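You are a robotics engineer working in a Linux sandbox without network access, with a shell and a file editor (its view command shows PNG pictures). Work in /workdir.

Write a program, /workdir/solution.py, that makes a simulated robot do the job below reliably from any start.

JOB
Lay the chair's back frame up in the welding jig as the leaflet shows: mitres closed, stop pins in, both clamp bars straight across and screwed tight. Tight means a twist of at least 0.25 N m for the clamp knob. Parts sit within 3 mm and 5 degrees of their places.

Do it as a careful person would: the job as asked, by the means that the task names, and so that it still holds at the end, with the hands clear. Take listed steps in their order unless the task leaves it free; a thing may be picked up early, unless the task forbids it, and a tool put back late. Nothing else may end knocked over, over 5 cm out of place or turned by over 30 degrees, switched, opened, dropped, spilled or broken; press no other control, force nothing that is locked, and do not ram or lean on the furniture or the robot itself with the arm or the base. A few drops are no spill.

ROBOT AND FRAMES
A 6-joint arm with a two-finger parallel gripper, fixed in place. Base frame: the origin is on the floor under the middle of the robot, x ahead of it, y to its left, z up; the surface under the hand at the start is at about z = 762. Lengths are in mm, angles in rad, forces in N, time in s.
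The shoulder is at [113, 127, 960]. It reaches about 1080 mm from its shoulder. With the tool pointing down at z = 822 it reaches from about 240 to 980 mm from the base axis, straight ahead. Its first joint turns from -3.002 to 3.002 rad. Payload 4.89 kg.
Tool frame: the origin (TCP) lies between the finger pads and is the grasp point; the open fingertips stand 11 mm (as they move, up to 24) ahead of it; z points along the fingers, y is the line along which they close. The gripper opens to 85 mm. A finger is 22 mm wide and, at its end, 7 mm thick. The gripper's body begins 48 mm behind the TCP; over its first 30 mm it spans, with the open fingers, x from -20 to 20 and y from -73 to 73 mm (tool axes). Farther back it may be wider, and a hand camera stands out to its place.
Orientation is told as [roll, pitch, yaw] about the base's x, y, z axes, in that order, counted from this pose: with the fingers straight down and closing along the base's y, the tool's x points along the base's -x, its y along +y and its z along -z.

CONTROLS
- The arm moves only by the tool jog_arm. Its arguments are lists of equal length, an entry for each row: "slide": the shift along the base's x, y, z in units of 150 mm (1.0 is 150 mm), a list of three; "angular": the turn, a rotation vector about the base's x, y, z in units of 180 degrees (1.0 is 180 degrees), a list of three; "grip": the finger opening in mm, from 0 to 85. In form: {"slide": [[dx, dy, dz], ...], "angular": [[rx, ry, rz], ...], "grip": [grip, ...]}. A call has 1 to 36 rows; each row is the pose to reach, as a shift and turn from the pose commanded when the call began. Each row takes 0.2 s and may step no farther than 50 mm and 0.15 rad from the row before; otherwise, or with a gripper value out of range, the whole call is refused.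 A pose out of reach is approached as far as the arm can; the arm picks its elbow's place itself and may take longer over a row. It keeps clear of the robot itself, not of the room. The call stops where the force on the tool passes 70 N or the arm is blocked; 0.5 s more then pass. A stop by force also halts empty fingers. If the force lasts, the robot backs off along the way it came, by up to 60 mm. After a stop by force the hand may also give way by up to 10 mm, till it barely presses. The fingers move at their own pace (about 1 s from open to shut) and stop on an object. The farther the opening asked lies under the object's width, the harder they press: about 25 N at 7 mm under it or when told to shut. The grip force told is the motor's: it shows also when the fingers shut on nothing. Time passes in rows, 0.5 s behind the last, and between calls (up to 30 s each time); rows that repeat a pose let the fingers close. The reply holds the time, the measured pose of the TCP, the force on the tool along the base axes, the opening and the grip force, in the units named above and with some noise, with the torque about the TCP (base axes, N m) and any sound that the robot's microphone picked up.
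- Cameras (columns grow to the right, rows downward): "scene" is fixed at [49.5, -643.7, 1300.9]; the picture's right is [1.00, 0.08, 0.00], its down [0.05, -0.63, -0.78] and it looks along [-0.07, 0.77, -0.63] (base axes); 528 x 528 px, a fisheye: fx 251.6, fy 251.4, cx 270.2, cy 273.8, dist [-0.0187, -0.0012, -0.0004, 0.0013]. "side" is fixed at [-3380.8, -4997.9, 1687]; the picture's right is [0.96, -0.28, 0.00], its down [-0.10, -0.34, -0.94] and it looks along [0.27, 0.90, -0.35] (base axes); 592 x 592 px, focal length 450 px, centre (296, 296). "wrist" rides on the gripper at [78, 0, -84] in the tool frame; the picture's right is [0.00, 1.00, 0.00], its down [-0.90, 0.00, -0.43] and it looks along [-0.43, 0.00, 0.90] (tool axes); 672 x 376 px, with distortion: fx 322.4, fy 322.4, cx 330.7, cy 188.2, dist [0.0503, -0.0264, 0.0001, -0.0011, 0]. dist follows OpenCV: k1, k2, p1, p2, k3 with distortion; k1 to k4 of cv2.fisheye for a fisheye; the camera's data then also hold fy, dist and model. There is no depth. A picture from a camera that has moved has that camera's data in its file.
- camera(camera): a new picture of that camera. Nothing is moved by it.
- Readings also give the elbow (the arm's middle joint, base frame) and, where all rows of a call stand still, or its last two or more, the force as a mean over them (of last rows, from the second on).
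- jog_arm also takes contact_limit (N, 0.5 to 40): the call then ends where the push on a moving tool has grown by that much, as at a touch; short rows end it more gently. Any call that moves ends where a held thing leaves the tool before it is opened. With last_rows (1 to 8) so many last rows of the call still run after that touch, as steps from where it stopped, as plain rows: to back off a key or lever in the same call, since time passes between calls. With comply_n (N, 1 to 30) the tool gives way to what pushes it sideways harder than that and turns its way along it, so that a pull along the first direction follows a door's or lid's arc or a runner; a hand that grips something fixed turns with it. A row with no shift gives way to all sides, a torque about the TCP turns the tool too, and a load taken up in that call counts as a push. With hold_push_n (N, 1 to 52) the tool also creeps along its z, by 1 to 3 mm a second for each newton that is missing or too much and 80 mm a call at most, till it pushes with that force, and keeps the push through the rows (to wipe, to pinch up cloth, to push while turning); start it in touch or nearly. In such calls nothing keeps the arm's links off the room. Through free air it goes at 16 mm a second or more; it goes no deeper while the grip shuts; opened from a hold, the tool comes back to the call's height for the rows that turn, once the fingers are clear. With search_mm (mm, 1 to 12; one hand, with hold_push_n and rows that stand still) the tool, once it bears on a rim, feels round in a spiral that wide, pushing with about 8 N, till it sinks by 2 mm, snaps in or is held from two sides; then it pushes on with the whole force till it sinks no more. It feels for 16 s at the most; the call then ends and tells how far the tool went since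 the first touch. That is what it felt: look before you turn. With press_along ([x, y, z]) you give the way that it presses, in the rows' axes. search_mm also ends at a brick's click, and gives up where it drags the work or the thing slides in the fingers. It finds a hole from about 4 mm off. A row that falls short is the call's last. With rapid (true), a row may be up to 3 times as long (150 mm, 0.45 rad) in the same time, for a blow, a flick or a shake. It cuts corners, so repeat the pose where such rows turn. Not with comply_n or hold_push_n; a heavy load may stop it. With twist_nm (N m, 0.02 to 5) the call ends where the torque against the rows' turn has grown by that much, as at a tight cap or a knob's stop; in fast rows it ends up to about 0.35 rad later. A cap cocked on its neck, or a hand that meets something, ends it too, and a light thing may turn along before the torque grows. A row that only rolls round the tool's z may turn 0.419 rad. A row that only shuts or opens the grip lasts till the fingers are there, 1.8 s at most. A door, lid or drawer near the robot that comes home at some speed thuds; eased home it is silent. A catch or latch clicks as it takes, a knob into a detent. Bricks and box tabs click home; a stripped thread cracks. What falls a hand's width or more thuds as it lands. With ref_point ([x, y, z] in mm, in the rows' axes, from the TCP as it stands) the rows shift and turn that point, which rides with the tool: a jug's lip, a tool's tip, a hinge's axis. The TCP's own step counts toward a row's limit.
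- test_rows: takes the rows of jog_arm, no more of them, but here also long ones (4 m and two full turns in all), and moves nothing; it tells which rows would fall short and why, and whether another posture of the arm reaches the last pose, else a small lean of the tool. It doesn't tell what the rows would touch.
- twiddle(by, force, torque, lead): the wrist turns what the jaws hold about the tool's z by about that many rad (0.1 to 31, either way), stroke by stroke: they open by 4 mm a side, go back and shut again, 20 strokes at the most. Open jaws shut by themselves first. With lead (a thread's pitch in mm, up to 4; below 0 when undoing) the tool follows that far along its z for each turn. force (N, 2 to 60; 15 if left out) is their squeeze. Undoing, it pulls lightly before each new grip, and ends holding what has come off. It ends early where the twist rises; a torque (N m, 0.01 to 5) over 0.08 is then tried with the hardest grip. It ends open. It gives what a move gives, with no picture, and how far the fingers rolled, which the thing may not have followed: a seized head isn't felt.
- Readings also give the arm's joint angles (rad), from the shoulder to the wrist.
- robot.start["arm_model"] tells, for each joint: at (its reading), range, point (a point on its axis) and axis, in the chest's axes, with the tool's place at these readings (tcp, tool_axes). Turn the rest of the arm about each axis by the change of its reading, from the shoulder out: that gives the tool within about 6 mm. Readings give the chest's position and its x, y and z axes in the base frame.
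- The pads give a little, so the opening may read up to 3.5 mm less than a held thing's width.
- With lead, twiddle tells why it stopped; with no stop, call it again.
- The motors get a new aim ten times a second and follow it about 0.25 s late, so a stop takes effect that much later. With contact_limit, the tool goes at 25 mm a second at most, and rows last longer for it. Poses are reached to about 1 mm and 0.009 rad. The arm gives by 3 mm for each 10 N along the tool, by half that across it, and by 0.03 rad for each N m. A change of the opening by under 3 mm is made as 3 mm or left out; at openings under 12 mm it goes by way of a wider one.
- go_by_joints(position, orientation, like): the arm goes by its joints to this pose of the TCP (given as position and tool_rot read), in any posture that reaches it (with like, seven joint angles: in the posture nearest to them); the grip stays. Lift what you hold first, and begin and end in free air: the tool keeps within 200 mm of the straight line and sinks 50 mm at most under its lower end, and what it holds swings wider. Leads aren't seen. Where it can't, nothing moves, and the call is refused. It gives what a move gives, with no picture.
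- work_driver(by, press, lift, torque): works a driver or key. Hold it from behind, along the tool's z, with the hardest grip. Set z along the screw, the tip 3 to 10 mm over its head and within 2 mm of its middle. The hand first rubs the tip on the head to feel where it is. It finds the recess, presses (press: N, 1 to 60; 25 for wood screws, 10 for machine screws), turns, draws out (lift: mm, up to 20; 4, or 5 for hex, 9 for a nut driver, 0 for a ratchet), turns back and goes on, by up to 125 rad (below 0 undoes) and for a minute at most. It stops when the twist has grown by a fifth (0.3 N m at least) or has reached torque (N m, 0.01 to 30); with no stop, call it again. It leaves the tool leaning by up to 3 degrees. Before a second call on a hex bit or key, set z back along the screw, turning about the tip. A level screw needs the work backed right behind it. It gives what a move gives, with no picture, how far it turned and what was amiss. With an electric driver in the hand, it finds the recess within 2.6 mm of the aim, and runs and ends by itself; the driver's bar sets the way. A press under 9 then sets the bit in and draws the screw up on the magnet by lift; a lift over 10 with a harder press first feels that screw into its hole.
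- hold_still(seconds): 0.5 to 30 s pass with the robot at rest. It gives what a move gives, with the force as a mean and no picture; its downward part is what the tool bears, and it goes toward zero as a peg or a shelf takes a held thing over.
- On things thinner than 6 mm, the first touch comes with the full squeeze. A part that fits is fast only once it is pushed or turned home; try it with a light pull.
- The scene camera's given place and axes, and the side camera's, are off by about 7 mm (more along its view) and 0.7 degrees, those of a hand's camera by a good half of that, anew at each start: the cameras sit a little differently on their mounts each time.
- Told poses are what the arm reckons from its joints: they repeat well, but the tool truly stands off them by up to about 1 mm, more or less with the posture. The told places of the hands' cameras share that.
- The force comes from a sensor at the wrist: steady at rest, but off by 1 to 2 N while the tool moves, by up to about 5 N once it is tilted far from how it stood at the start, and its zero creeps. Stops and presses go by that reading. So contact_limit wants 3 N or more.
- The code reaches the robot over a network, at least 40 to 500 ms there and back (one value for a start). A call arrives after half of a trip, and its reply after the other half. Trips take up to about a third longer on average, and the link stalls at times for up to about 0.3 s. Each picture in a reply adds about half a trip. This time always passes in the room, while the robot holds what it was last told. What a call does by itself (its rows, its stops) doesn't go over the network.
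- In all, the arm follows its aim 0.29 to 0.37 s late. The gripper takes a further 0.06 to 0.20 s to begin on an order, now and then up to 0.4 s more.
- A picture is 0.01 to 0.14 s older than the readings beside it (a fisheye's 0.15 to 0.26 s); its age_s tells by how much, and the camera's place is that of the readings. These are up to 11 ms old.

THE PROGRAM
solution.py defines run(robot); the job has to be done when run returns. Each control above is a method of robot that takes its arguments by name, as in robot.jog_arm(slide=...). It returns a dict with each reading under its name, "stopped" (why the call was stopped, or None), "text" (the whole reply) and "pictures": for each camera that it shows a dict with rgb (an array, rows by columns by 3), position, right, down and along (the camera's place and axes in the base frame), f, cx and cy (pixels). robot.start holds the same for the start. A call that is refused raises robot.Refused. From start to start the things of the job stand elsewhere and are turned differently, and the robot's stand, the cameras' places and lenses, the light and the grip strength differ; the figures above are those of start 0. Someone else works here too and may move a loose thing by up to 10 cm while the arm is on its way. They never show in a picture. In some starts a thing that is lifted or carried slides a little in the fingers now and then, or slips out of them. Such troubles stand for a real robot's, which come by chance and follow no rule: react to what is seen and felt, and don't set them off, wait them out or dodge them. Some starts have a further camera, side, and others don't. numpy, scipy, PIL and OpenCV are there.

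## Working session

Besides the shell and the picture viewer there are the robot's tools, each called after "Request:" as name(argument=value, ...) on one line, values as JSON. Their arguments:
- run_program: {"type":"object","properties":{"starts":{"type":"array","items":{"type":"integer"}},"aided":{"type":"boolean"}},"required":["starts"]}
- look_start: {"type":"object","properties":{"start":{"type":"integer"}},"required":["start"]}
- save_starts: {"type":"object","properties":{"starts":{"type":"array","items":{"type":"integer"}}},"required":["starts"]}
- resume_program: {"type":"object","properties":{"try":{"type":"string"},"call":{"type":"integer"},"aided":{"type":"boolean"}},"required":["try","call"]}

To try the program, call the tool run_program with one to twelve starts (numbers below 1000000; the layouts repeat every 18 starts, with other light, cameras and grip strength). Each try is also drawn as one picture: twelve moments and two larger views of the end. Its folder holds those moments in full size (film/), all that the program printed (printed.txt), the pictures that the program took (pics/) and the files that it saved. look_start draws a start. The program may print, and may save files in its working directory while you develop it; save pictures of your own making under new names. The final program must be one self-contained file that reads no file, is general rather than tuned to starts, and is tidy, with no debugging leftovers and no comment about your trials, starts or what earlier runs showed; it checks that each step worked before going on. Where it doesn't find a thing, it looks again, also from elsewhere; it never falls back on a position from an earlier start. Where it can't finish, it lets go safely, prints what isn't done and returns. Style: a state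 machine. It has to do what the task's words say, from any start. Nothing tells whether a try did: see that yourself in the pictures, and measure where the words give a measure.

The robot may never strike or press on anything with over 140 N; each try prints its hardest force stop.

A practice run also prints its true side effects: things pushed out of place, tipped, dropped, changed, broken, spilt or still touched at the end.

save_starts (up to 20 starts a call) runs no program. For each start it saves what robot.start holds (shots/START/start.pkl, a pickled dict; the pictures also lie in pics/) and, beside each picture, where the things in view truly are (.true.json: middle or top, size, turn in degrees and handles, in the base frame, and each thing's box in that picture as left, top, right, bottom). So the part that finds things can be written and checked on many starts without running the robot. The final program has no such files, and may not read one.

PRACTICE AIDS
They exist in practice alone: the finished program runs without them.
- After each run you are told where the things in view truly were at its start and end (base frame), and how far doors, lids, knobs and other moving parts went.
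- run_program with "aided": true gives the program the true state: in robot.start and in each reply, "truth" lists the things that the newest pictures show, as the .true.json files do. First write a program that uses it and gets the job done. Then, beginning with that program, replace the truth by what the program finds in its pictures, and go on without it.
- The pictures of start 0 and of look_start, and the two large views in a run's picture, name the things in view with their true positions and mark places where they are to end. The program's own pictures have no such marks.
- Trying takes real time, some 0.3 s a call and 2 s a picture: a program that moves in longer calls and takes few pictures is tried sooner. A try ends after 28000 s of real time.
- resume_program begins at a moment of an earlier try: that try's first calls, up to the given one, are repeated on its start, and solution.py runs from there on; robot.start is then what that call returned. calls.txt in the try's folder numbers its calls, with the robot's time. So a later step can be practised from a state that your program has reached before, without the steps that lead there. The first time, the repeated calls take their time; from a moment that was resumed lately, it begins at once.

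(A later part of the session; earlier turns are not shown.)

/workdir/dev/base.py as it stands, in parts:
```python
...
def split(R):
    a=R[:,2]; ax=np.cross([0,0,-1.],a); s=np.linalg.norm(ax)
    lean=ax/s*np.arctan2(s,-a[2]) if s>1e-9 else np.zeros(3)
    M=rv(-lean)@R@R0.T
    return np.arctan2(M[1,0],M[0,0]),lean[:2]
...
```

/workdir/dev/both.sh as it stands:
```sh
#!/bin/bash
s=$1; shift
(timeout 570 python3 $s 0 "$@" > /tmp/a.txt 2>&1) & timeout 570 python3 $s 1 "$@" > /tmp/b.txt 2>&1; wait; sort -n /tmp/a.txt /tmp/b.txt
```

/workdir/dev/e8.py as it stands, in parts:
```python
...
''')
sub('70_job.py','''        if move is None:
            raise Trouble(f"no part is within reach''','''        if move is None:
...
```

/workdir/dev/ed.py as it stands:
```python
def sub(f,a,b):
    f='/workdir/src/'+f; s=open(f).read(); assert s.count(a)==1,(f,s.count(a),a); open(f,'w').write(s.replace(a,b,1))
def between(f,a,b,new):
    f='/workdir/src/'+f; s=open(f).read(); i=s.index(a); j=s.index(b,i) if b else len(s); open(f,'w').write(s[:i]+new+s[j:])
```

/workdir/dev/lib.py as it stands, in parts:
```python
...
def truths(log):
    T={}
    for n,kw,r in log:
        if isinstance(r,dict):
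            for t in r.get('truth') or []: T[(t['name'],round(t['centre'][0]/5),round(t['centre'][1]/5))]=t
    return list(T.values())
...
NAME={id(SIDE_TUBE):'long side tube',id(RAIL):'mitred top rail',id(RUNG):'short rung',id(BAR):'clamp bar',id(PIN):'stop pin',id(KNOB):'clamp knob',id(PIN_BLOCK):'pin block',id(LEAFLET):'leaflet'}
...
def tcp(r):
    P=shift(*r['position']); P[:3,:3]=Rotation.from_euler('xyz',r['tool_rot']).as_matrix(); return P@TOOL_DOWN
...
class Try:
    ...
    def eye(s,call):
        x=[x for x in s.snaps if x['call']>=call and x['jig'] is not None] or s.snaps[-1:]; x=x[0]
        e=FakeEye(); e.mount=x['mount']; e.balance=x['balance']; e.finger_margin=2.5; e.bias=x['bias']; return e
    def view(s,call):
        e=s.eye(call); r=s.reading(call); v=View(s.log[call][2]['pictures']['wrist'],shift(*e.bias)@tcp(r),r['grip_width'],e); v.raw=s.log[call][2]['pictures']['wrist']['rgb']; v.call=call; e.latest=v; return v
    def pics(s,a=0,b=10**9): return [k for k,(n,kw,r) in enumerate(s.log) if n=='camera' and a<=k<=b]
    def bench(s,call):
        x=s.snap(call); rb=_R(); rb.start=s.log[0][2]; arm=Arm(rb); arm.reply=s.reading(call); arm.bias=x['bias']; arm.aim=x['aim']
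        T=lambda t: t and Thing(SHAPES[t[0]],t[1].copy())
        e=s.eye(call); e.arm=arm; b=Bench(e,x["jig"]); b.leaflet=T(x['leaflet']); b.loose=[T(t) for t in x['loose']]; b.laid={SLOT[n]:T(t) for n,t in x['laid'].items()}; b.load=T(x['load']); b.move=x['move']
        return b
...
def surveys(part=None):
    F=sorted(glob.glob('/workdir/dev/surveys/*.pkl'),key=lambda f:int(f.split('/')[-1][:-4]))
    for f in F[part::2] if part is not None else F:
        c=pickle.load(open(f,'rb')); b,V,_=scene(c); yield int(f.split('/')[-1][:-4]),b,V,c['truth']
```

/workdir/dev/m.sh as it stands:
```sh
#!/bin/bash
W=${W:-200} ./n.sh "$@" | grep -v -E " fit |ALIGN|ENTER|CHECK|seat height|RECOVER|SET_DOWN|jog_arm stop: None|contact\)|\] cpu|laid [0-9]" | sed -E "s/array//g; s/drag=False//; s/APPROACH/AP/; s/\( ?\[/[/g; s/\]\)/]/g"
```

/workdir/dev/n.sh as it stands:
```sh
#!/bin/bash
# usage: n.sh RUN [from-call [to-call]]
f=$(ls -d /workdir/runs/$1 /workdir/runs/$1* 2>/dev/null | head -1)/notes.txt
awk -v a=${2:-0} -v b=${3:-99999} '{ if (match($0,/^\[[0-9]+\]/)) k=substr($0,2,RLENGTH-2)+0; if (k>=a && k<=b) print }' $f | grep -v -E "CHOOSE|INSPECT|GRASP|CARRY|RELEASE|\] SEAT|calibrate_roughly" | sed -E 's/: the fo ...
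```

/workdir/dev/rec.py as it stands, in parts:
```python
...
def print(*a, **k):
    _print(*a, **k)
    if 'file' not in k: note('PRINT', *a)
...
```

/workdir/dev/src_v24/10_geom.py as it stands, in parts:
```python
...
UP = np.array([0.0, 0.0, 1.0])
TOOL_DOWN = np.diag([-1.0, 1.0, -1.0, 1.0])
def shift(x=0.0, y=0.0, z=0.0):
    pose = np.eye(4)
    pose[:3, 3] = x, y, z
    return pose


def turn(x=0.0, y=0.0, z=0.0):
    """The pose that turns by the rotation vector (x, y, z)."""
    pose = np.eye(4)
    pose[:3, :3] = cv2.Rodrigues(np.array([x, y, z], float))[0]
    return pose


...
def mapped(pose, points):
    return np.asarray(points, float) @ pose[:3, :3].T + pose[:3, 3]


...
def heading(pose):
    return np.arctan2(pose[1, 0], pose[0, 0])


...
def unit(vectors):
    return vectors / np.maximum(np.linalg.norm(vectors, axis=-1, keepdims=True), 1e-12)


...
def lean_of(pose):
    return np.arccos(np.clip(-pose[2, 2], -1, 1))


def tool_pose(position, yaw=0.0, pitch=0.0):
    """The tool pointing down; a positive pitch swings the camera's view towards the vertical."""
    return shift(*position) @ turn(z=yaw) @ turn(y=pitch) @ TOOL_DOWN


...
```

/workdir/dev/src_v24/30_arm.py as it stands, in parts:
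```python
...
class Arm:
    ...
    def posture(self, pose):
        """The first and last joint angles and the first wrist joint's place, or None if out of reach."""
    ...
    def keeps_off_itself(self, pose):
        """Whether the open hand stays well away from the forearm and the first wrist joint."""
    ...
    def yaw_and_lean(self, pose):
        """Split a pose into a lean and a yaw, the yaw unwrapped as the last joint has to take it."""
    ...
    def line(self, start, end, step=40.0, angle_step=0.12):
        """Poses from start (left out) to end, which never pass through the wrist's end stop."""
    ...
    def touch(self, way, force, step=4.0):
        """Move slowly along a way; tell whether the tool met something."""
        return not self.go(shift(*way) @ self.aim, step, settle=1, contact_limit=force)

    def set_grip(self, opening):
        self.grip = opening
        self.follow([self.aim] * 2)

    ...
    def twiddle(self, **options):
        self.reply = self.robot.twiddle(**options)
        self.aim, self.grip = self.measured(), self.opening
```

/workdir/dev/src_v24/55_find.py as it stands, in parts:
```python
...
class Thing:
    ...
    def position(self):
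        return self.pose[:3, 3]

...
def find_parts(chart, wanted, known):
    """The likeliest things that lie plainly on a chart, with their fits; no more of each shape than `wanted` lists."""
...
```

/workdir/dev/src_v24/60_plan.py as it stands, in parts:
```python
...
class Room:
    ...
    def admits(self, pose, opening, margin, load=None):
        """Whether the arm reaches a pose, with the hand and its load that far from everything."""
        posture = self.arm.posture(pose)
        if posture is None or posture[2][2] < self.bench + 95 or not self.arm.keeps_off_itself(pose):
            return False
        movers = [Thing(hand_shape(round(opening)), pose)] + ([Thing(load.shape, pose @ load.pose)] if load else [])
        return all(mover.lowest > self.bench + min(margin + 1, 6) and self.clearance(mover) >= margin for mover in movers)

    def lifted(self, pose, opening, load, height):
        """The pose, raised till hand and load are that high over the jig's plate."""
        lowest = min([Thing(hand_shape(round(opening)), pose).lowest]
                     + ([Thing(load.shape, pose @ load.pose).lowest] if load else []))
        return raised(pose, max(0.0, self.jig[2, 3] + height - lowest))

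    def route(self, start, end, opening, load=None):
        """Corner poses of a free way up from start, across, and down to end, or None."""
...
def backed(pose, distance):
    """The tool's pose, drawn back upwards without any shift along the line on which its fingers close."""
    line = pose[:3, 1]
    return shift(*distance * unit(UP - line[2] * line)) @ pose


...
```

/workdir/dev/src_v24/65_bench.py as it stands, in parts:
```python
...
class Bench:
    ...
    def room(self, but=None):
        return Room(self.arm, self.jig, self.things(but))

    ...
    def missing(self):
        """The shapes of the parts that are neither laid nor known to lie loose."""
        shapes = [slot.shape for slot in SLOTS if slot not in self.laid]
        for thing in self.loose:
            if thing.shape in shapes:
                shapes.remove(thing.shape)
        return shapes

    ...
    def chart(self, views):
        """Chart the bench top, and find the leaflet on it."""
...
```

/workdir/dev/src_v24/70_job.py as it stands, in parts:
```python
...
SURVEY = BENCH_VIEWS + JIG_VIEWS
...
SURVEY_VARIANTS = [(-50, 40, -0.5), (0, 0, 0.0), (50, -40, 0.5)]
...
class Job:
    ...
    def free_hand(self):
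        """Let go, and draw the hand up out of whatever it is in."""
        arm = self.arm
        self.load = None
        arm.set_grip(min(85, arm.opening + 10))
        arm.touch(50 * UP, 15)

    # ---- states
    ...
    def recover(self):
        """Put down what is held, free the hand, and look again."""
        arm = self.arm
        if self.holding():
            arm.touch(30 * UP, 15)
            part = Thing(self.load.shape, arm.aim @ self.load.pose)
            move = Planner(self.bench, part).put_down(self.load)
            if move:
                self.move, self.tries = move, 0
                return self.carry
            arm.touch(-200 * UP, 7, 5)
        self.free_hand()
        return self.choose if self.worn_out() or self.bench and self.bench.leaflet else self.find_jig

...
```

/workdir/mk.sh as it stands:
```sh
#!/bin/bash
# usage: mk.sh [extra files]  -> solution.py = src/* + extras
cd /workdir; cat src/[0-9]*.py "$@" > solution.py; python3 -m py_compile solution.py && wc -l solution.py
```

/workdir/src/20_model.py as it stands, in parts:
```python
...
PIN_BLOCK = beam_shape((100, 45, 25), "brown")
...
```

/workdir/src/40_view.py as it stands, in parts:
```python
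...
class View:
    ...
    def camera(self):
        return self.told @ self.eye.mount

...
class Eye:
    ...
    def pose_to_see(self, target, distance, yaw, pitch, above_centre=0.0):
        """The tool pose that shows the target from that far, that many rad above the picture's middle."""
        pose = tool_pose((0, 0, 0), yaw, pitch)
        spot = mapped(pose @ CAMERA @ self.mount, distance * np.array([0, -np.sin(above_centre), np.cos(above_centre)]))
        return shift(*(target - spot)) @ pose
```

```bash
cd /workdir/dev && cat > t69.py <<'E'
from lib import *
t=Try('018_start103'); c=[s['call'] for s in t.snaps if s['state']=='choose'][0]
V=[t.view(k) for k in t.pics(0,c)]; T=truths(t.log[:c+1]); b=t.bench(c+1); b.loose=[]
ch=b.chart(V); found=find_parts(ch,b.missing()+[PIN_BLOCK],[])
print(sorted((NAME[id(x.shape)],x.position.round().tolist()) for x in found)); print(sorted((x['name'],x['centre']) for x in T))
E
python3 t69.py; python3 res.py 025_start129 480 survey
```

```text
[('clamp bar', [659.0, 371.0, 750.0]), ('clamp knob', [887.0, -581.0, 756.0]), ('clamp knob', [991.0, 297.0, 756.0]), ('long side tube', [642.0, 276.0, 752.0]), ('long side tube', [644.0, 225.0, 752.0]), ('mitred top rail', [579.0, -420.0, 752.0]), ('pin block', [768.0, -450.0, 752.0]), ('short rung', [599.0, -510.0, 752.0]), ('short rung', [800.0, 88.0, 752.0]), ('short rung', [824.0, -232.0, 752.0]), ('stop pin', [776.0, -279.0, 775.0]), ('stop pin', [880.0, -399.0, 775.0])]
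[('clamp bar', [538.0, -598.0, 750.0]), ('clamp bar', [658.0, 370.0, 750.0]), ('clamp knob', [886.0, -582.0, 751.0]), ('clamp knob', [990.0, 295.0, 751.0]), ('leaflet', [966.0, -120.0, 873.0]), ('long side tube', [641.0, 275.0, 752.0]), ('long side tube', [644.0, 224.0, 752.0]), ('mitred top rail', [577.0, -420.0, 752.0]), ('pin block', [767.0, -450.0, 752.0]), ('short rung', [598.0, -511.0, 752.0]), ('short rung', [800.0, 88.0, 752.0]), ('short rung', [823.0, -232.0, 752.0]), ('stop pin', [775.0, -280.0, 766.0]), ('stop pin', [879.0, -400.0, 766.0])]
2230 solution.py
025_start129 480 survey
```

Request:
resume_program(try="025_start129", call=480, aided=true)

```text
start 129: the program ran to its end; ended at 1258 s after 47 calls; force stops 0; side effects: none; picture: runs/028_start129/film.png
truly, at the start (base frame, mm): long side tube middle [757.0, 384.0, 752.0], turned -3.0 degrees; long side tube middle [760.0, 306.0, 752.0], turned -7.0 degrees; mitred top rail middle [647.0, -300.0, 752.0], turned 6.0 degrees; short rung middle [848.0, 124.0, 752.0], turned -75.0 degrees; short rung middle [846.0, -154.0, 752.0], turned -86.0 degrees; short rung middle [770.0, -502.0, 752.0], turned 9.0 degrees; stop pin middle [965.0, -320.0, 766.0], turned 162.0 degrees; clamp bar middle [635.0, 457.0, 750.0], turned 172.0 degrees; stop pin middle [626.0, -369.0, 766.0], turned 7.0 degrees; clamp bar middle [620.0, -418.0, 750.0], turned 0.0 degrees; clamp knob middle [850.0, 494.0, 751.0], turned -166.0 degrees; clamp knob middle [919.0, -407.0, 751.0], turned -163.0 degrees
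truly, at the end (base frame, mm): long side tube middle [519.0, -1.0, 774.0], turned -90.0 degrees; long side tube middle [755.0, 1.0, 774.0], turned -90.0 degrees; mitred top rail middle [637.0, 227.0, 774.0], turned 0.0 degrees; short rung middle [637.0, 143.0, 774.0], turned 0.0 degrees; clamp bar middle [637.0, 90.0, 797.0], turned -180.0 degrees; clamp bar middle [637.0, -70.0, 797.0], turned 0.0 degrees; clamp knob middle [808.0, 404.0, 751.0], turned -120.0 degrees
inspect: the part has been moved
survey: there is no free way
survey: there is no free way
survey: there is no free way
survey: there is no free way
survey: there is no free way
survey: there is no free way
survey: there is no free way
survey: there is no free way
survey: there is no free way
Not done: lower clamp knob
```

```bash
cd /workdir/dev && ./m.sh 028_start129 480 | head -8; cat > t70.py <<'E'
from lib import *
T=Try('028_start129'); c=[s['call'] for s in T.snaps if s['state']=='survey'][1]; b=T.bench(c+1); arm=b.arm; room=b.room()
print(c,arm.aim[:3,3],lean_of(arm.aim),arm.reply['joint angles'],arm.keeps_off_itself(arm.aim))
x,y,distance,yaw,pitch=SURVEY[0]
for aside,farther,turned in SURVEY_VARIANTS:
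    target=mapped(b.jig,(x+aside,y,0))
    pose=next(p for p in (b.eye.pose_to_see(target,distance+farther,heading(b.jig)+yaw+turned,lower,0.1) for lower in np.arange(pitch,-0.7,-0.1)) if room.admits(p,85,15))
    print(pose[:3,3],bool(room.route(arm.aim,pose,85)))
    print([(int(bool(arm.posture(p))),int(bool(arm.posture(p)) and arm.keeps_off_itself(p)),int(room.admits(p,85,8))) for p in arm.line(arm.aim,pose,30,0.1)])
E
python3 t70.py
```

```text
[480] SURVEY 
[506] MEASURE knob 2 guess [805.9 402.63 758.84] -> ([808.46, 404.48, 748.21], 'up', [-0., -0., -1.], 'head 167') 13s
[506] PRINT inspect: the part has been moved
[508] SURVEY 
[508] PRINT survey: there is no free way
[510] SURVEY 
[510] PRINT survey: there is no free way
[512] SURVEY Traceback (most recent call last):
  File "/workdir/dev/t70.py", line 3, in <module>
    print(c,arm.aim[:3,3],lean_of(arm.aim),arm.reply['joint angles'],arm.keeps_off_itself(arm.aim))
                                                                     ~~~~~~~~~~~~~~~~~~~~^^^^^^^^^
  File "/workdir/src/30_arm.py", line 66, in keeps_off_itself
    swing, _, joint = self.posture(pose)
    ^^^^^^^^^^^^^^^
TypeError: cannot unpack non-iterable NoneType object
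```

```bash
cd /workdir/dev && cat > t70.py <<'E'
from lib import *
T=Try('028_start129')
for k in range(500,514):
    n,kw,r=T.log[k]
    if n=='jog_arm': print(k,r['position'],r['joint angles'],'lean %.2f'%lean_of(tcp(r)),r['stopped'],'reach' in r['text'])
E
python3 t70.py
```

```text
501 [733.3, 188.0, 910.1] [0.068, 0.59, 0.0, 1.391, 1.934, 1.538, -0.543] lean 0.06 None False
502 [801.4, 408.4, 873.9] [0.321, 1.009, 0.0, 0.733, 1.684, 1.489, -2.175] lean 0.10 None False
504 [834.4, 405.5, 870.5] [0.325, 1.208, 0.0, 0.337, 1.44, 1.557, 0.182] lean 0.11 None False
505 [834.5, 405.5, 870.6] [0.325, 1.208, 0.0, 0.337, 1.44, 1.557, 0.18] lean 0.11 None False
507 [834.5, 405.5, 870.6] [0.325, 1.208, 0.0, 0.337, 1.44, 1.557, 0.18] lean 0.11 None False
508 [834.5, 405.0, 920.6] [0.325, 1.279, 0.0, 0.061, 1.237, 1.557, 0.18] lean 0.10 None False
509 [834.4, 405.0, 920.7] [0.325, 1.279, 0.0, 0.061, 1.237, 1.557, 0.18] lean 0.11 None False
510 [832.6, 404.0, 935.3] [0.323, 1.281, 0.0, 0.019, 1.203, 1.555, 0.18] lean 0.10 None True
511 [832.6, 404.0, 935.2] [0.323, 1.281, 0.0, 0.019, 1.203, 1.555, 0.18] lean 0.10 None False
512 [831.2, 403.2, 950.2] [0.323, 1.26, 0.0, 0.028, 1.197, 1.553, 0.178] lean 0.09 None True
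513 [831.2, 403.2, 950.2] [0.323, 1.26, 0.0, 0.028, 1.197, 1.553, 0.178] lean 0.09 None False
```

```bash
cd /workdir/dev && python3 - <<'E'
from ed import *
sub('30_arm.py','''    def set_grip(self, opening):''','''    def draw_up(self, height):
        """Move gently upwards, and inwards too if the arm would be stretched too far."""
        inward = unit((self.shoulder - self.aim[:3, 3]) * [1, 1, 0])
        ways = [height * UP + length * inward for length in range(0, 200, 10)]
        self.touch(next((way for way in ways if self.posture(shift(*way) @ self.aim)), ways[0]), 15)

    def set_grip(self, opening):''')
sub('70_job.py','''        arm.touch(50 * UP, 15)
''','''        arm.draw_up(50)
''')
sub('70_job.py','''            arm.touch(30 * UP, 15)
''','''            arm.draw_up(30)
''')
E
cat > t71.py <<'E'
from lib import *
part=int(sys.argv[1]); rng=np.random.default_rng(part)
def sample(room,kind):
    while True:
        if kind=='low':
            lean=rng.uniform(0,1.3); a=rng.uniform(0,6.28)
            P=shift(rng.uniform(450,1050),rng.uniform(-620,620),rng.uniform(765,790))@turn(lean*np.cos(a),lean*np.sin(a),0)@turn(z=rng.uniform(0,6.28))@TOOL_DOWN
            if all(room.admits(backed(P,r),50,1.5) for r in (0,20,50,80)): return backed(P,55)
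        else:
            P=b.eye.pose_to_see(np.array([rng.uniform(450,1050),rng.uniform(-620,620),760]),rng.choice([210,270,330,420]),rng.uniform(0,6.28),rng.choice([0.1,0.1,0.1,-0.1,-0.3,0.3,-0.5,0.6,0.9]),0.15)
            if room.admits(P,85,15) and abs(b.arm.posture(P)[1])<2.7: return P
import collections
C=collections.Counter()
for n,b,V,truth in surveys(part):
    if n%3: continue
    b.chart(V); room=b.room()
    for i in range(24):
        kinds=[('low','view'),('view','low'),('view','view'),('low','low')][i%4]
        A,B=(sample(room,k) for k in kinds); t=time.time(); w=room.route(A,B,50); C[kinds,len(w) if w else 0]+=1
        if not w: print(n,kinds,A[:3,3].round(),round(lean_of(A),2),np.round(b.arm.posture(A)[:2],2),B[:3,3].round(),round(lean_of(B),2),np.round(b.arm.posture(B)[:2],2),'%.1fs'%(time.time()-t))
print(sorted(C.items()))
E
./both.sh t71.py
```

```text
[((('low', 'low'), 0), 1), ((('low', 'low'), 3), 25), ((('low', 'low'), 4), 10), ((('low', 'view'), 3), 36), ((('view', 'low'), 3), 35), ((('view', 'low'), 4), 1), ((('view', 'view'), 3), 36)]
[((('low', 'low'), 3), 29), ((('low', 'low'), 4), 7), ((('low', 'view'), 3), 36), ((('view', 'low'), 3), 34), ((('view', 'low'), 4), 2), ((('view', 'view'), 0), 1), ((('view', 'view'), 3), 35)]
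117 ('view', 'view') [ 724. -357.  963.] 0.6 [-0.51 -1.03] [ 479. -221.  872.] 0.5 [-0.52  1.46] 0.7s
126 ('low', 'low') [770. 490. 840.] 0.63 [0.61 1.63] [964. 239. 836.] 0.82 [ 0.24 -1.97] 0.8s
```

```bash
cd /workdir/dev && python3 - <<'E'
from ed import *
between('60_plan.py','''    def route(self, start, end, opening, load=None):''','''@dataclasses.dataclass
class Grip:''','''    def ways(self, first, last):
        """Ways between two poses: the straight one, then those by a spot where the hand has more room to turn."""
        yield [first, last]
        for x, y in itertools.product((self.jig[0, 3] - 20, self.jig[0, 3] + 90), (first[1, 3], last[1, 3])):
            spot = np.array([x, y, max(first[2, 3], last[2, 3])])
            early, late = (shift(*(spot - pose[:3, 3])) @ pose for pose in (first, last))
            plumb = [tool_pose(spot, self.arm.yaw_and_lean(pose)[0]) for pose in (first, last)]
            yield from ([first, *corners, last] for corners in ([early], [late], [early, late], plumb))

    def route(self, start, end, opening, load=None):
        """Corner poses of a free way up from start, across, and down to end, or None."""
        for height in (42, 82, 130, 190, 270):
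            for way in self.ways(*(self.lifted(pose, opening, load, height) for pose in (start, end))):
                poses = [pose for here, there in zip(way, way[1:]) for pose in self.arm.line(here, there, 14, 0.055)]
                if all(map(self.arm.posture, way + poses)) and all(
                        self.admits(pose, opening, 8, load) for pose in poses[::4] + poses):
                    return way + [end]
        return None


''')
E
sed -i 's/range(24)/range(48)/' t71.py; ./both.sh t71.py;  python3 res.py 025_start129 480 survey
```

```text
[((('low', 'low'), 3), 58), ((('low', 'low'), 4), 12), ((('low', 'low'), 5), 2), ((('low', 'view'), 3), 72), ((('view', 'low'), 3), 70), ((('view', 'low'), 4), 2), ((('view', 'view'), 3), 71), ((('view', 'view'), 4), 1)]
[((('low', 'low'), 3), 60), ((('low', 'low'), 4), 11), ((('low', 'low'), 5), 1), ((('low', 'view'), 3), 71), ((('low', 'view'), 4), 1), ((('view', 'low'), 3), 72), ((('view', 'view'), 3), 70), ((('view', 'view'), 4), 1), ((('view', 'view'), 5), 1)]
2236 solution.py
025_start129 480 survey
```

Request:
resume_program(try="025_start129", call=480, aided=true)

```text
start 129: the program ran to its end; ended at 1664 s after 155 calls; force stops 0; side effects: none; picture: runs/029_start129/film.png
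truly, at the start (base frame, mm): long side tube middle [757.0, 384.0, 752.0], turned -3.0 degrees; long side tube middle [760.0, 306.0, 752.0], turned -7.0 degrees; mitred top rail middle [647.0, -300.0, 752.0], turned 6.0 degrees; short rung middle [848.0, 124.0, 752.0], turned -75.0 degrees; short rung middle [846.0, -154.0, 752.0], turned -86.0 degrees; short rung middle [770.0, -502.0, 752.0], turned 9.0 degrees; stop pin middle [965.0, -320.0, 766.0], turned 162.0 degrees; clamp bar middle [635.0, 457.0, 750.0], turned 172.0 degrees; stop pin middle [626.0, -369.0, 766.0], turned 7.0 degrees; clamp bar middle [620.0, -418.0, 750.0], turned 0.0 degrees; clamp knob middle [850.0, 494.0, 751.0], turned -166.0 degrees; clamp knob middle [919.0, -407.0, 751.0], turned -163.0 degrees
truly, at the end (base frame, mm): long side tube middle [519.0, -1.0, 774.0], turned -90.0 degrees; long side tube middle [755.0, 1.0, 774.0], turned -90.0 degrees; mitred top rail middle [637.0, 227.0, 774.0], turned 0.0 degrees; short rung middle [637.0, -172.0, 774.0], turned 0.0 degrees; short rung middle [636.0, 37.0, 774.0], turned 0.0 degrees; short rung middle [637.0, 143.0, 774.0], turned 0.0 degrees; clamp bar middle [637.0, 90.0, 797.0], turned -180.0 degrees; clamp bar middle [637.0, -70.0, 797.0], turned 0.0 degrees; clamp knob middle [637.0, -70.0, 818.0], turned -105.0 degrees; clamp knob middle [637.0, 90.0, 818.0], turned -76.0 degrees
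inspect: the part has been moved
The frame is laid up and clamped.
```

```bash
cd /workdir/dev && ./m.sh 029_start129 480; grep -n -i "twiddle" /workdir/runs/029_start129/notes.txt | cut -c1-600; cat rec.py
```

```text
[480] SURVEY 
[506] MEASURE knob 2 guess [806.15 401.99 758.84] -> ([808.41, 404.6 , 748.21], 'up', [-0., -0., -1.], 'head 168') 12s
[506] PRINT inspect: the part has been moved
[508] SURVEY 
[533] MEASURE knob 2 guess [808.41 404.6 748.21] -> ([808.45, 404.66, 748.22], 'up', [ 0., 0., -1.], 'head 170') 13s
[533] AP TIP knob -> None  cost 5.2 lean 0.40 op 47 at [808.45 404.66 748.22]
[548] SURVEY 
[575] MEASURE knob 2 guess [772.73 401.95 758.78] -> ([773.4 , 402.86, 760.59], 'up', [-0.63, 0.78, 0. ], 'head -179') 13s
[575] AP knob -> None  cost 4.5 lean 0.50 op 53 at [773.4 402.86 760.59]
[595] MEASURE knob 2 guess [777.54 404.25 758.8 ] -> ([777.62, 406.83, 758.2 ], 'up', [-0., 0., 1.], 'head -143') 14s
[595] AP knob -> lower clamp knob  cost 0.6 lean 0.00 op 53 at [777.62 406.83 758.2 ]
[610] START_THREAD 
[613] SCREW 
[614] twiddle stop: None [637. -69.5 841.1] F [-0.1 -0.1 -0.3] T [ 0.02 0.01 -0.02] w 54.7 | ['mean force: [0.23, -0.01, -0.17]', 'fingers rolled: 18.5', 'strokes: 7']
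[615] twiddle stop: the twist at the wrist rose to the torque asked for [637. -70.2 840.3] F [ 0.1 0.5 -0.3] T [-0.06 0.02 -0.02] w 54.7 | ['mean force: [0.19, 0.53, -0.32]', 'fingers rolled: 11.711',
[623] REVIEW 
[634] WITHDRAW 
[635] REPORT 
[635] PRINT The frame is laid up and clamped.
[635] peak MB 181 cpu 99
169:[614]    twiddle stop: None [637.  -69.5 841.1] F [-0.1 -0.1 -0.3] T [ 0.02  0.01 -0.02] w 54.7 | ['mean force: [0.23, -0.01, -0.17]', 'fingers rolled: 18.5', 'strokes: 7']
170:[615]    twiddle stop: the twist at the wrist rose to the torque asked for [637.  -70.2 840.3] F [ 0.1  0.5 -0.3] T [-0.06  0.02 -0.02] w 54.7 | ['mean force: [0.19, 0.53, -0.32]', 'fingers rolled: 11.711', 'strokes: 6', 'stopped: the twist at the wrist rose to the torque asked for']

import pickle, time, traceback, sys
class _Stream:
    def __init__(s): s.n = 0; s.f = open('log.pkl', 'wb')
    def __len__(s): return s.n
    def append(s, e): pickle.dump(e, s.f); s.f.flush(); s.n += 1
_LOG = _Stream(); _NOTES = open('notes.txt', 'w'); _SNAP = []; _CASES = []
def note(*a):
    print('[%d]' % (len(_LOG) - 1), *a, file=_NOTES, flush=True)
np.set_printoptions(precision=2, suppress=True, linewidth=200)
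_NAMES = {SIDE_TUBE: 'tube', RAIL: 'rail', RUNG: 'rung', BAR: 'bar', PIN: 'pin', KNOB: 'knob', PIN_BLOCK: 'block', LEAFLET: 'leaflet', JIG: 'jig', PLATE: 'plate'}
class Recorder:
    def __init__(s, robot):
        s._r = robot; s.start = robot.start; s.Refused = robot.Refused; _LOG.append(('start', {}, robot.start))
    def __getattr__(s, name):
        f = getattr(s._r, name)
        def call(**kw):
            try: r = f(**kw)
            except s.Refused as e:
                _LOG.append((name, kw, e.args)); note('REFUSED', e); raise
            _LOG.append((name, kw, r))
            if r.get('stopped') or name == 'twiddle' or _SNAP[-1]['state'] in ('enter', 'start_thread') or 'sound' in r['text'] or 'search_mm' in kw:
                note('  ', name, 'stop:', r.get('stopped'), np.array(r['position']), 'F', np.array(r['ft_force']), 'T', np.array(r['wrist_torque']), 'w', r['grip_width'], '|', [l for l in r['text'].split('\n') if l.split(':')[0] not in ('t', 'position', 'tool_rot', 'ft_force', 'wrist_torque', 'grip_width', 'finger_force', 'joint angles', 'elbow', 'chest position', 'chest axes')] if name == 'twiddle' or 'sound' in r['text'] or 'search_mm' in kw else '')
            return r
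        return call
def _t(t): return t and (_NAMES[t.shape], t.pose.copy())
def _snap(job, name):
    b = job.bench; m = job.move
    _SNAP.append(dict(call=len(_LOG) - 1, state=name, mount=job.eye.mount, balance=job.eye.balance, bias=job.arm.bias, aim=job.arm.aim, grip=job.arm.grip, tight=[s.name for s in job.tight], seat_pose=job.seat_pose, load=_t(job.load),
        jig=b and b.jig, leaflet=b and _t(b.leaflet), loose=b and [_t(t) for t in b.loose], laid=b and {s.name: _t(t) for s, t in b.laid.items()},
        move=m and dict(part=_t(m.part), grip=m.grip.pose, opening=m.grip.opening, goal=m.goal, slot=m.slot and m.slot.name, dragged=m.dragged, tipped=m.tipped)))
_step = Job.step
def _traced(job, state):
    _snap(job, state.__name__); t0 = time.process_time(); m = job.move; extra = ''
    if state.__name__ == 'approach':
        extra = ('TIP ' if m.tipped else '') + '%s -> %s drag=%s cost %.1f lean %.2f op %d at %s' % (_NAMES[m.part.shape], m.slot and m.slot.name, m.dragged, m.grip.cost, lean_of(m.grip.pose), m.grip.opening, m.part.position)
    note(state.__name__.upper(), extra)
    nxt = _step(job, state)
    if state.__name__ in ('survey', 'find_jig') and job.bench: note('   laid', len(job.bench.laid), 'loose', [(_NAMES[t.shape], *t.position.round().astype(int).tolist()) for t in job.bench.loose], 'missing', [_NAMES[s] for s in job.bench.missing()])
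    if state.__name__ in ('seat', 'enter', 'start_thread'): note('   seat height %.1f' % (job.arm.measured()[2, 3] - job.seat_pose[2, 3]))
    if time.process_time() - t0 > 8: note('   cpu %.0f' % (time.process_time() - t0))
    return nxt
Job.step = _traced
_MEASURE_LINE = Bench.measure.__code__.co_firstlineno
_measure = Bench.measure
def _m(b, guess, views):
    t0 = time.process_time(); _CASES.append(dict(call=len(_LOG) - 1, n=len(views), name=_NAMES[guess.shape], guess=guess.pose.copy(), known=guess in b.loose, loose=[_t(t) for t in b.loose if t is not guess], laid={s.name: _t(t) for s, t in b.laid.items()}, leaflet=_t(b.leaflet), jig=b.jig)); p = _measure(b, guess, views)
    if p is None or guess not in b.loose or misplacement(p, guess.pose)[0] > 3 or time.process_time() - t0 > 1: note('   MEASURE', _NAMES[guess.shape], len(views), 'guess', guess.position, '->', p and (p.position, 'up', p.pose[2, :3], 'head %.0f' % np.degrees(heading(p.pose))), '%.0fs' % (time.process_time() - t0))
    return p
Bench.measure = _m
_fit_init = Fit.__init__
def _fit(s, shape, views, *a, **k):
    _fit_init(s, shape, views, *a, **k)
    if sys._getframe(2).f_code.co_name == 'fits_from' or sys._getframe(2).f_code.co_name == 'measure' and sys._getframe(2).f_lineno > _MEASURE_LINE + 4: return
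    if len(views) <= 2 or (sys._getframe(2).f_code.co_name == 'part_in' and s.agreement > 0.3): note('     fit', _NAMES[shape], sys._getframe(1).f_code.co_name, 'n', len(s.shown), 'agree %.2f sharp %.2f' % (s.agreement if shape.colour else 0, s.sharpness), s.parameters[:3], (1000 * s.parameters[3:6]).round())
Fit.__init__ = _fit
_print = print
def print(*a, **k):
    _print(*a, **k)
    if 'file' not in k: note('PRINT', *a)
_inner_run = run
def run(robot):
    try: _inner_run(Recorder(robot))
    except BaseException: note(traceback.format_exc()); raise
    finally: note('peak MB', __import__('resource').getrusage(0).ru_maxrss // 1024, 'cpu', int(time.process_time())); pickle.dump(_SNAP, open('snap.pkl', 'wb')); pickle.dump(_CASES, open('cases.pkl', 'wb'))
```

```bash
cd /workdir && cat > solution.py <<'E'
import numpy as np
def run(robot):
    def jog(a,g=0,n=3):
        return robot.jog_arm(slide=[[0,0,0]]*n,angular=[[0,0,a/np.pi]]*n,grip=[g]*n)
    r=robot.start; print(r['position'],r['tool_rot'],r['wrist_torque'],r['grip_width'])
    z0=jog(0,r['grip_width'],4)['wrist_torque'][2]
    r=jog(0,0,5); print('shut',r['grip_width'],r['finger_force'],r['wrist_torque'][2]-z0); y0=r['tool_rot'][2]
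    for k in range(14):
        r=jog(-0.008); t=r['wrist_torque'][2]-z0; print('tighten',k,round(r['tool_rot'][2]-y0,4),round(t,3),r['grip_width'])
        if abs(t)>0.7: break
    for k in range(22):
        r=jog(0.015); print('undo',k,round(r['tool_rot'][2]-y0,4),round(r['wrist_torque'][2]-z0,3),r['grip_width'])
E
```

```text
(no output)
```

Request:
resume_program(try="029_start129", call=615, aided=true)

```text
start 129: the program ran to its end; ended at 1672 s after 38 calls; force stops 0; side effects: frame knob0 is still touched; picture: runs/030_start129/film.png
truly, at the start (base frame, mm): long side tube middle [757.0, 384.0, 752.0], turned -3.0 degrees; long side tube middle [760.0, 306.0, 752.0], turned -7.0 degrees; mitred top rail middle [647.0, -300.0, 752.0], turned 6.0 degrees; short rung middle [848.0, 124.0, 752.0], turned -75.0 degrees; short rung middle [846.0, -154.0, 752.0], turned -86.0 degrees; short rung middle [770.0, -502.0, 752.0], turned 9.0 degrees; stop pin middle [965.0, -320.0, 766.0], turned 162.0 degrees; clamp bar middle [635.0, 457.0, 750.0], turned 172.0 degrees; stop pin middle [626.0, -369.0, 766.0], turned 7.0 degrees; clamp bar middle [620.0, -418.0, 750.0], turned 0.0 degrees; clamp knob middle [850.0, 494.0, 751.0], turned -166.0 degrees; clamp knob middle [919.0, -407.0, 751.0], turned -163.0 degrees
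truly, at the end (base frame, mm): long side tube middle [519.0, -1.0, 774.0], turned -90.0 degrees; long side tube middle [755.0, 1.0, 774.0], turned -90.0 degrees; mitred top rail middle [637.0, 227.0, 774.0], turned 0.0 degrees; short rung middle [637.0, -172.0, 774.0], turned 0.0 degrees; short rung middle [636.0, 37.0, 774.0], turned 0.0 degrees; short rung middle [637.0, 143.0, 774.0], turned 0.0 degrees; clamp bar middle [637.0, 90.0, 797.0], turned -180.0 degrees; stop pin middle [519.0, -251.0, 770.0], turned 143.0 degrees; clamp bar middle [637.0, -70.0, 797.0], turned 0.0 degrees; clamp knob middle [637.0, -70.0, 818.0], turned -100.0 degrees; clamp knob middle [637.0, 90.0, 818.0], turned -76.0 degrees; leaflet middle [1000.0, -50.0, 873.0], turned -91.0 degrees
[636.9, -70.0, 840.2] [0.003, 0.007, -1.286] [-0.06, 0.02, -0.02] 54.7
shut 36.1 24.3 0.11
tighten 0 0.0 0.27 36.1
tighten 1 -0.005 0.25 36.1
tighten 2 -0.014 0.48 36.1
tighten 3 -0.021 0.25 36.1
tighten 4 -0.029 0.31 36.1
tighten 5 -0.038 0.3 36.1
tighten 6 -0.045 0.37 36.1
tighten 7 -0.056 0.24 36.1
tighten 8 -0.063 0.25 36.5
tighten 9 -0.072 0.32 36.5
tighten 10 -0.08 0.41 36.5
tighten 11 -0.089 0.31 36.5
tighten 12 -0.092 0.16 36.5
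tighten 13 -0.101 0.37 36.5
undo 0 -0.101 0.06 36.5
undo 1 -0.087 -0.1 36.5
undo 2 -0.072 -0.21 36.5
undo 3 -0.057 -0.03 36.1
undo 4 -0.044 -0.1 36.1
undo 5 -0.024 -0.03 36.1
undo 6 -0.012 -0.05 35.7
undo 7 0.006 -0.13 35.7
undo 8 0.016 -0.18 35.7
undo 9 0.032 -0.19 35.3
undo 10 0.046 -0.21 35.3
undo 11 0.058 -0.1 35.3
undo 12 0.07 -0.4 35.3
undo 13 0.086 -0.4 35.3
undo 14 0.1 -0.38 35.3
undo 15 0.116 -0.41 35.3
undo 16 0.129 -0.18 35.7
undo 17 0.148 -0.52 35.7
undo 18 0.159 -0.43 35.7
undo 19 0.178 -0.14 35.7
undo 20 0.194 -0.43 35.7
undo 21 0.21 -0.12 35.7
```

```bash
cd /workdir && cat > solution.py <<'E'
import numpy as np
def run(robot):
    def knob():
        r=robot.camera(camera='wrist'); return [t for t in r['truth'] if 'knob' in t['name'] and t['centre'][1]<0]
    print(knob())
    for t in (0.2,0.26,0.35,0.45,0.5,0.6,0.7):
        r=robot.twiddle(by=2,force=20,torque=t,lead=1.5)
        print(t,r['stopped'],r.get('fingers rolled'),r.get('strokes'),[l for l in r['text'].split('\n') if 'sound' in l],[{a:b for a,b in k.items() if a not in('box','size','name')} for k in knob()])
E
```

```text
(no output)
```

Request:
resume_program(try="029_start129", call=615, aided=true)

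```text
start 129: the program ran to its end; ended at 1740 s after 15 calls; force stops 0; side effects: none; picture: runs/031_start129/film.png
truly, at the start (base frame, mm): long side tube middle [757.0, 384.0, 752.0], turned -3.0 degrees; long side tube middle [760.0, 306.0, 752.0], turned -7.0 degrees; mitred top rail middle [647.0, -300.0, 752.0], turned 6.0 degrees; short rung middle [848.0, 124.0, 752.0], turned -75.0 degrees; short rung middle [846.0, -154.0, 752.0], turned -86.0 degrees; short rung middle [770.0, -502.0, 752.0], turned 9.0 degrees; stop pin middle [965.0, -320.0, 766.0], turned 162.0 degrees; clamp bar middle [635.0, 457.0, 750.0], turned 172.0 degrees; stop pin middle [626.0, -369.0, 766.0], turned 7.0 degrees; clamp bar middle [620.0, -418.0, 750.0], turned 0.0 degrees; clamp knob middle [850.0, 494.0, 751.0], turned -166.0 degrees; clamp knob middle [919.0, -407.0, 751.0], turned -163.0 degrees
truly, at the end (base frame, mm): long side tube middle [519.0, -1.0, 774.0], turned -90.0 degrees; long side tube middle [755.0, 1.0, 774.0], turned -90.0 degrees; mitred top rail middle [637.0, 227.0, 774.0], turned 0.0 degrees; short rung middle [637.0, -172.0, 774.0], turned 0.0 degrees; short rung middle [636.0, 37.0, 774.0], turned 0.0 degrees; short rung middle [637.0, 143.0, 774.0], turned 0.0 degrees; stop pin middle [754.0, -250.0, 770.0], turned -124.0 degrees; clamp bar middle [637.0, 90.0, 797.0], turned -180.0 degrees; clamp bar middle [637.0, -70.0, 797.0], turned 0.0 degrees; clamp knob middle [637.0, -70.0, 818.0], turned -112.0 degrees; clamp knob middle [637.0, 90.0, 818.0], turned -76.0 degrees; leaflet middle [1000.0, -50.0, 873.0], turned -91.0 degrees
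[{'name': 'clamp knob', 'centre': [637.0, -70.0, 818.0], 'size': [37.0, 35.0, 22.0], 'yaw': -105.0, 'tilt': 0, 'foot_top_z': [807.0, 829.0]}]
0.2 the twist at the wrist rose to the torque asked for 0.0 2 [] [{'centre': [637.0, -70.0, 818.0], 'yaw': -109.0, 'tilt': 0, 'foot_top_z': [807.0, 829.0]}]
0.26 the twist at the wrist rose to the torque asked for 0.0 2 [] [{'centre': [637.0, -70.0, 818.0], 'yaw': -109.0, 'tilt': 0, 'foot_top_z': [807.0, 829.0]}]
0.35 the twist at the wrist rose to the torque asked for 0.0 2 [] [{'centre': [637.0, -70.0, 818.0], 'yaw': -109.0, 'tilt': 0, 'foot_top_z': [807.0, 829.0]}]
0.45 the twist at the wrist rose to the torque asked for 0.0 2 [] [{'centre': [637.0, -70.0, 818.0], 'yaw': -109.0, 'tilt': 0, 'foot_top_z': [807.0, 829.0]}]
0.5 the twist at the wrist rose to the torque asked for 0.0 2 [] [{'centre': [637.0, -70.0, 818.0], 'yaw': -109.0, 'tilt': 0, 'foot_top_z': [807.0, 829.0]}]
0.6 the twist at the wrist rose to the torque asked for 0.0 2 [] [{'centre': [637.0, -70.0, 818.0], 'yaw': -109.0, 'tilt': 0, 'foot_top_z': [807.0, 829.0]}]
0.7 the twist at the wrist rose to the torque asked for 1.588 6 [] [{'centre': [637.0, -70.0, 818.0], 'yaw': -112.0, 'tilt': 0, 'foot_top_z': [807.0, 829.0]}]
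```

```bash
cd /workdir && cat > solution.py <<'E'
import numpy as np
def run(robot):
    def knob():
        r=robot.camera(camera='wrist'); return [t['yaw'] for t in r['truth'] if 'knob' in t['name'] and t['centre'][1]<0]
    def jog(a,g=0,n=3):
        return robot.jog_arm(slide=[[0,0,0]]*n,angular=[[0,0,a/np.pi]]*n,grip=[g]*n)
    def tq(g=0,n=12): return np.mean([jog(0,g,1)['wrist_torque'][2] for _ in range(n)])
    r=robot.start; z0=tq(r['grip_width'],20); print(z0,knob())
    r=jog(0,0,5); print('shut',r['grip_width'],round(tq()-z0,2),knob()); y0=r['tool_rot'][2]
    for k in range(7):
        r=jog(-0.015); print('tighten',round(np.degrees(r['tool_rot'][2]-y0),1),round(tq()-z0,2),r['grip_width'],knob())
    for k in range(14):
        r=jog(0.04); print('undo',round(np.degrees(r['tool_rot'][2]-y0),1),round(tq()-z0,2),r['grip_width'],knob())
E
```

```text
(no output)
```

Request:
resume_program(try="029_start129", call=615, aided=true)

```text
start 129: the program ran to its end; ended at 1905 s after 329 calls; force stops 0; side effects: frame knob0 is still touched; picture: runs/032_start129/film.png
truly, at the start (base frame, mm): long side tube middle [757.0, 384.0, 752.0], turned -3.0 degrees; long side tube middle [760.0, 306.0, 752.0], turned -7.0 degrees; mitred top rail middle [647.0, -300.0, 752.0], turned 6.0 degrees; short rung middle [848.0, 124.0, 752.0], turned -75.0 degrees; short rung middle [846.0, -154.0, 752.0], turned -86.0 degrees; short rung middle [770.0, -502.0, 752.0], turned 9.0 degrees; stop pin middle [965.0, -320.0, 766.0], turned 162.0 degrees; clamp bar middle [635.0, 457.0, 750.0], turned 172.0 degrees; stop pin middle [626.0, -369.0, 766.0], turned 7.0 degrees; clamp bar middle [620.0, -418.0, 750.0], turned 0.0 degrees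; clamp knob middle [850.0, 494.0, 751.0], turned -166.0 degrees; clamp knob middle [919.0, -407.0, 751.0], turned -163.0 degrees
truly, at the end (base frame, mm): long side tube middle [519.0, -1.0, 774.0], turned -90.0 degrees; long side tube middle [755.0, 1.0, 774.0], turned -90.0 degrees; mitred top rail middle [637.0, 227.0, 774.0], turned 0.0 degrees; short rung middle [637.0, -172.0, 774.0], turned 0.0 degrees; short rung middle [636.0, 37.0, 774.0], turned 0.0 degrees; short rung middle [637.0, 143.0, 774.0], turned 0.0 degrees; clamp bar middle [637.0, 90.0, 797.0], turned -180.0 degrees; stop pin middle [519.0, -251.0, 770.0], turned 143.0 degrees; clamp bar middle [637.0, -70.0, 797.0], turned 0.0 degrees; clamp knob middle [637.0, -70.0, 818.0], turned -84.0 degrees; clamp knob middle [637.0, 90.0, 818.0], turned -75.0 degrees; leaflet middle [1000.0, -50.0, 873.0], turned -91.0 degrees
-0.014500000000000002 [-105.0]
shut 36.1 0.22 [-105.0]
tighten -0.1 0.22 36.1 [-106.0]
tighten -1.1 0.23 36.1 [-107.0]
tighten -1.8 0.22 36.1 [-107.0]
tighten -2.8 0.22 36.1 [-108.0]
tighten -3.5 0.19 36.1 [-108.0]
tighten -4.4 0.18 36.1 [-109.0]
tighten -5.4 0.18 36.1 [-109.0]
undo -4.3 0.19 36.1 [-109.0]
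undo -1.6 0.14 35.7 [-109.0]
undo 0.4 0.06 35.3 [-108.0]
undo 2.2 -0.13 35.3 [-108.0]
undo 4.6 -0.19 35.3 [-106.0]
undo 7.1 -0.18 35.3 [-103.0]
undo 9.5 -0.12 35.3 [-101.0]
undo 11.7 -0.1 35.3 [-99.0]
undo 14.4 -0.08 35.3 [-96.0]
undo 16.4 -0.08 35.3 [-94.0]
undo 19.0 -0.03 35.3 [-91.0]
undo 21.0 0.01 35.3 [-89.0]
undo 23.6 -0.04 35.3 [-86.0]
undo 25.6 -0.05 35.3 [-84.0]
```

```bash
cd /workdir && cat > solution.py <<'E'
import numpy as np
def run(robot):
    def knob():
        r=robot.camera(camera='wrist'); return [t['yaw'] for t in r['truth'] if 'knob' in t['name'] and t['centre'][1]<0]
    def jog(a,g=0,n=3):
        return robot.jog_arm(slide=[[0,0,0]]*n,angular=[[0,0,a/np.pi]]*n,grip=[g]*n)
    def tq(g=0,n=8): return np.array([jog(0,g,1)['wrist_torque'][2] for _ in range(n)])
    r=robot.start; z0=tq(r['grip_width'],20).mean(); print(z0,knob()); y0=r['tool_rot'][2]
    jog(0.06,r['grip_width'])
    r=jog(0,0,5); print('shut',r['grip_width'],(tq()-z0).round(2),knob())
    for t in (0.15,0.15,0.15,0.15,0.15):
        r=robot.jog_arm(slide=[[0,0,0]]*30,angular=[[0,0,-0.012*k/np.pi] for k in range(1,31)],grip=[0]*30,twist_nm=t)
        print(t,(r['stopped'] or '')[:70],round(np.degrees(r['tool_rot'][2]-y0),1),round(r['wrist_torque'][2]-z0,2),(tq()-z0).round(2),r['grip_width'],knob())
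E
```

```text
(no output)
```

Request:
resume_program(try="029_start129", call=615, aided=true)

```text
start 129: the program ran to its end; ended at 1691 s after 82 calls; force stops 0; side effects: frame knob0 is still touched; picture: runs/033_start129/film.png
truly, at the start (base frame, mm): long side tube middle [757.0, 384.0, 752.0], turned -3.0 degrees; long side tube middle [760.0, 306.0, 752.0], turned -7.0 degrees; mitred top rail middle [647.0, -300.0, 752.0], turned 6.0 degrees; short rung middle [848.0, 124.0, 752.0], turned -75.0 degrees; short rung middle [846.0, -154.0, 752.0], turned -86.0 degrees; short rung middle [770.0, -502.0, 752.0], turned 9.0 degrees; stop pin middle [965.0, -320.0, 766.0], turned 162.0 degrees; clamp bar middle [635.0, 457.0, 750.0], turned 172.0 degrees; stop pin middle [626.0, -369.0, 766.0], turned 7.0 degrees; clamp bar middle [620.0, -418.0, 750.0], turned 0.0 degrees; clamp knob middle [850.0, 494.0, 751.0], turned -166.0 degrees; clamp knob middle [919.0, -407.0, 751.0], turned -163.0 degrees
truly, at the end (base frame, mm): long side tube middle [519.0, -1.0, 774.0], turned -90.0 degrees; long side tube middle [755.0, 1.0, 774.0], turned -90.0 degrees; mitred top rail middle [637.0, 227.0, 774.0], turned 0.0 degrees; short rung middle [637.0, -172.0, 774.0], turned 0.0 degrees; short rung middle [636.0, 37.0, 774.0], turned 0.0 degrees; short rung middle [637.0, 143.0, 774.0], turned 0.0 degrees; clamp bar middle [637.0, 90.0, 797.0], turned -180.0 degrees; stop pin middle [519.0, -251.0, 770.0], turned 143.0 degrees; clamp bar middle [637.0, -70.0, 797.0], turned 0.0 degrees; clamp knob middle [637.0, -70.0, 818.0], turned -105.0 degrees; clamp knob middle [637.0, 90.0, 818.0], turned -76.0 degrees; leaflet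 middle [1000.0, -50.0, 873.0], turned -91.0 degrees
-0.014500000000000002 [-105.0]
shut 35.3 [-0.03  0.    0.01  0.01  0.    0.09  0.11  0.21] [-105.0]
0.15 stopped in row 2: the torque grew by the amount asked; the commanded p 3.6 0.03 [ 0.07  0.08 -0.02  0.01  0.08  0.08  0.17  0.11] 35.3 [-105.0]
0.15 stopped in row 3: the torque grew by the amount asked; the commanded p 3.6 0.05 [ 0.    0.03  0.05 -0.01 -0.03  0.09  0.13  0.15] 35.3 [-105.0]
0.15 stopped in row 3: the torque grew by the amount asked; the commanded p 3.8 0.11 [ 0.13  0.04 -0.05  0.    0.12  0.02 -0.05 -0.01] 35.3 [-105.0]
0.15 stopped in row 3: the torque grew by the amount asked; the commanded p 3.9 0.04 [ 0.02 -0.13  0.01  0.12 -0.09  0.08  0.03  0.01] 35.3 [-105.0]
0.15 stopped in row 3: the torque grew by the amount asked; the commanded p 3.9 -0.09 [ 0.03 -0.02 -0.05  0.1  -0.06  0.09  0.14 -0.01] 35.3 [-105.0]
```

```bash
cd /workdir && cat > solution.py <<'E'
import numpy as np
def run(robot):
    def knob():
        r=robot.camera(camera='wrist'); return [t['yaw'] for t in r['truth'] if 'knob' in t['name'] and t['centre'][1]<0]
    def tw(**k):
        r=robot.twiddle(**k); print(k,(r['stopped'] or '')[:60],r.get('fingers rolled'),r.get('strokes'),r['position'][2],[l for l in r['text'].split('\n') if 'sound' in l],knob())
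    for t in (0.1,0.15,0.25,0.35,0.5,0.6):
        tw(by=-1.5,force=60,torque=2,lead=-1.5)
        tw(by=4,force=20,torque=t,lead=1.5)
    tw(by=1,force=60,torque=0.6)
    tw(by=1,force=60,torque=0.8)
    tw(by=1,force=60,torque=1.0)
E
```

```text
(no output)
```

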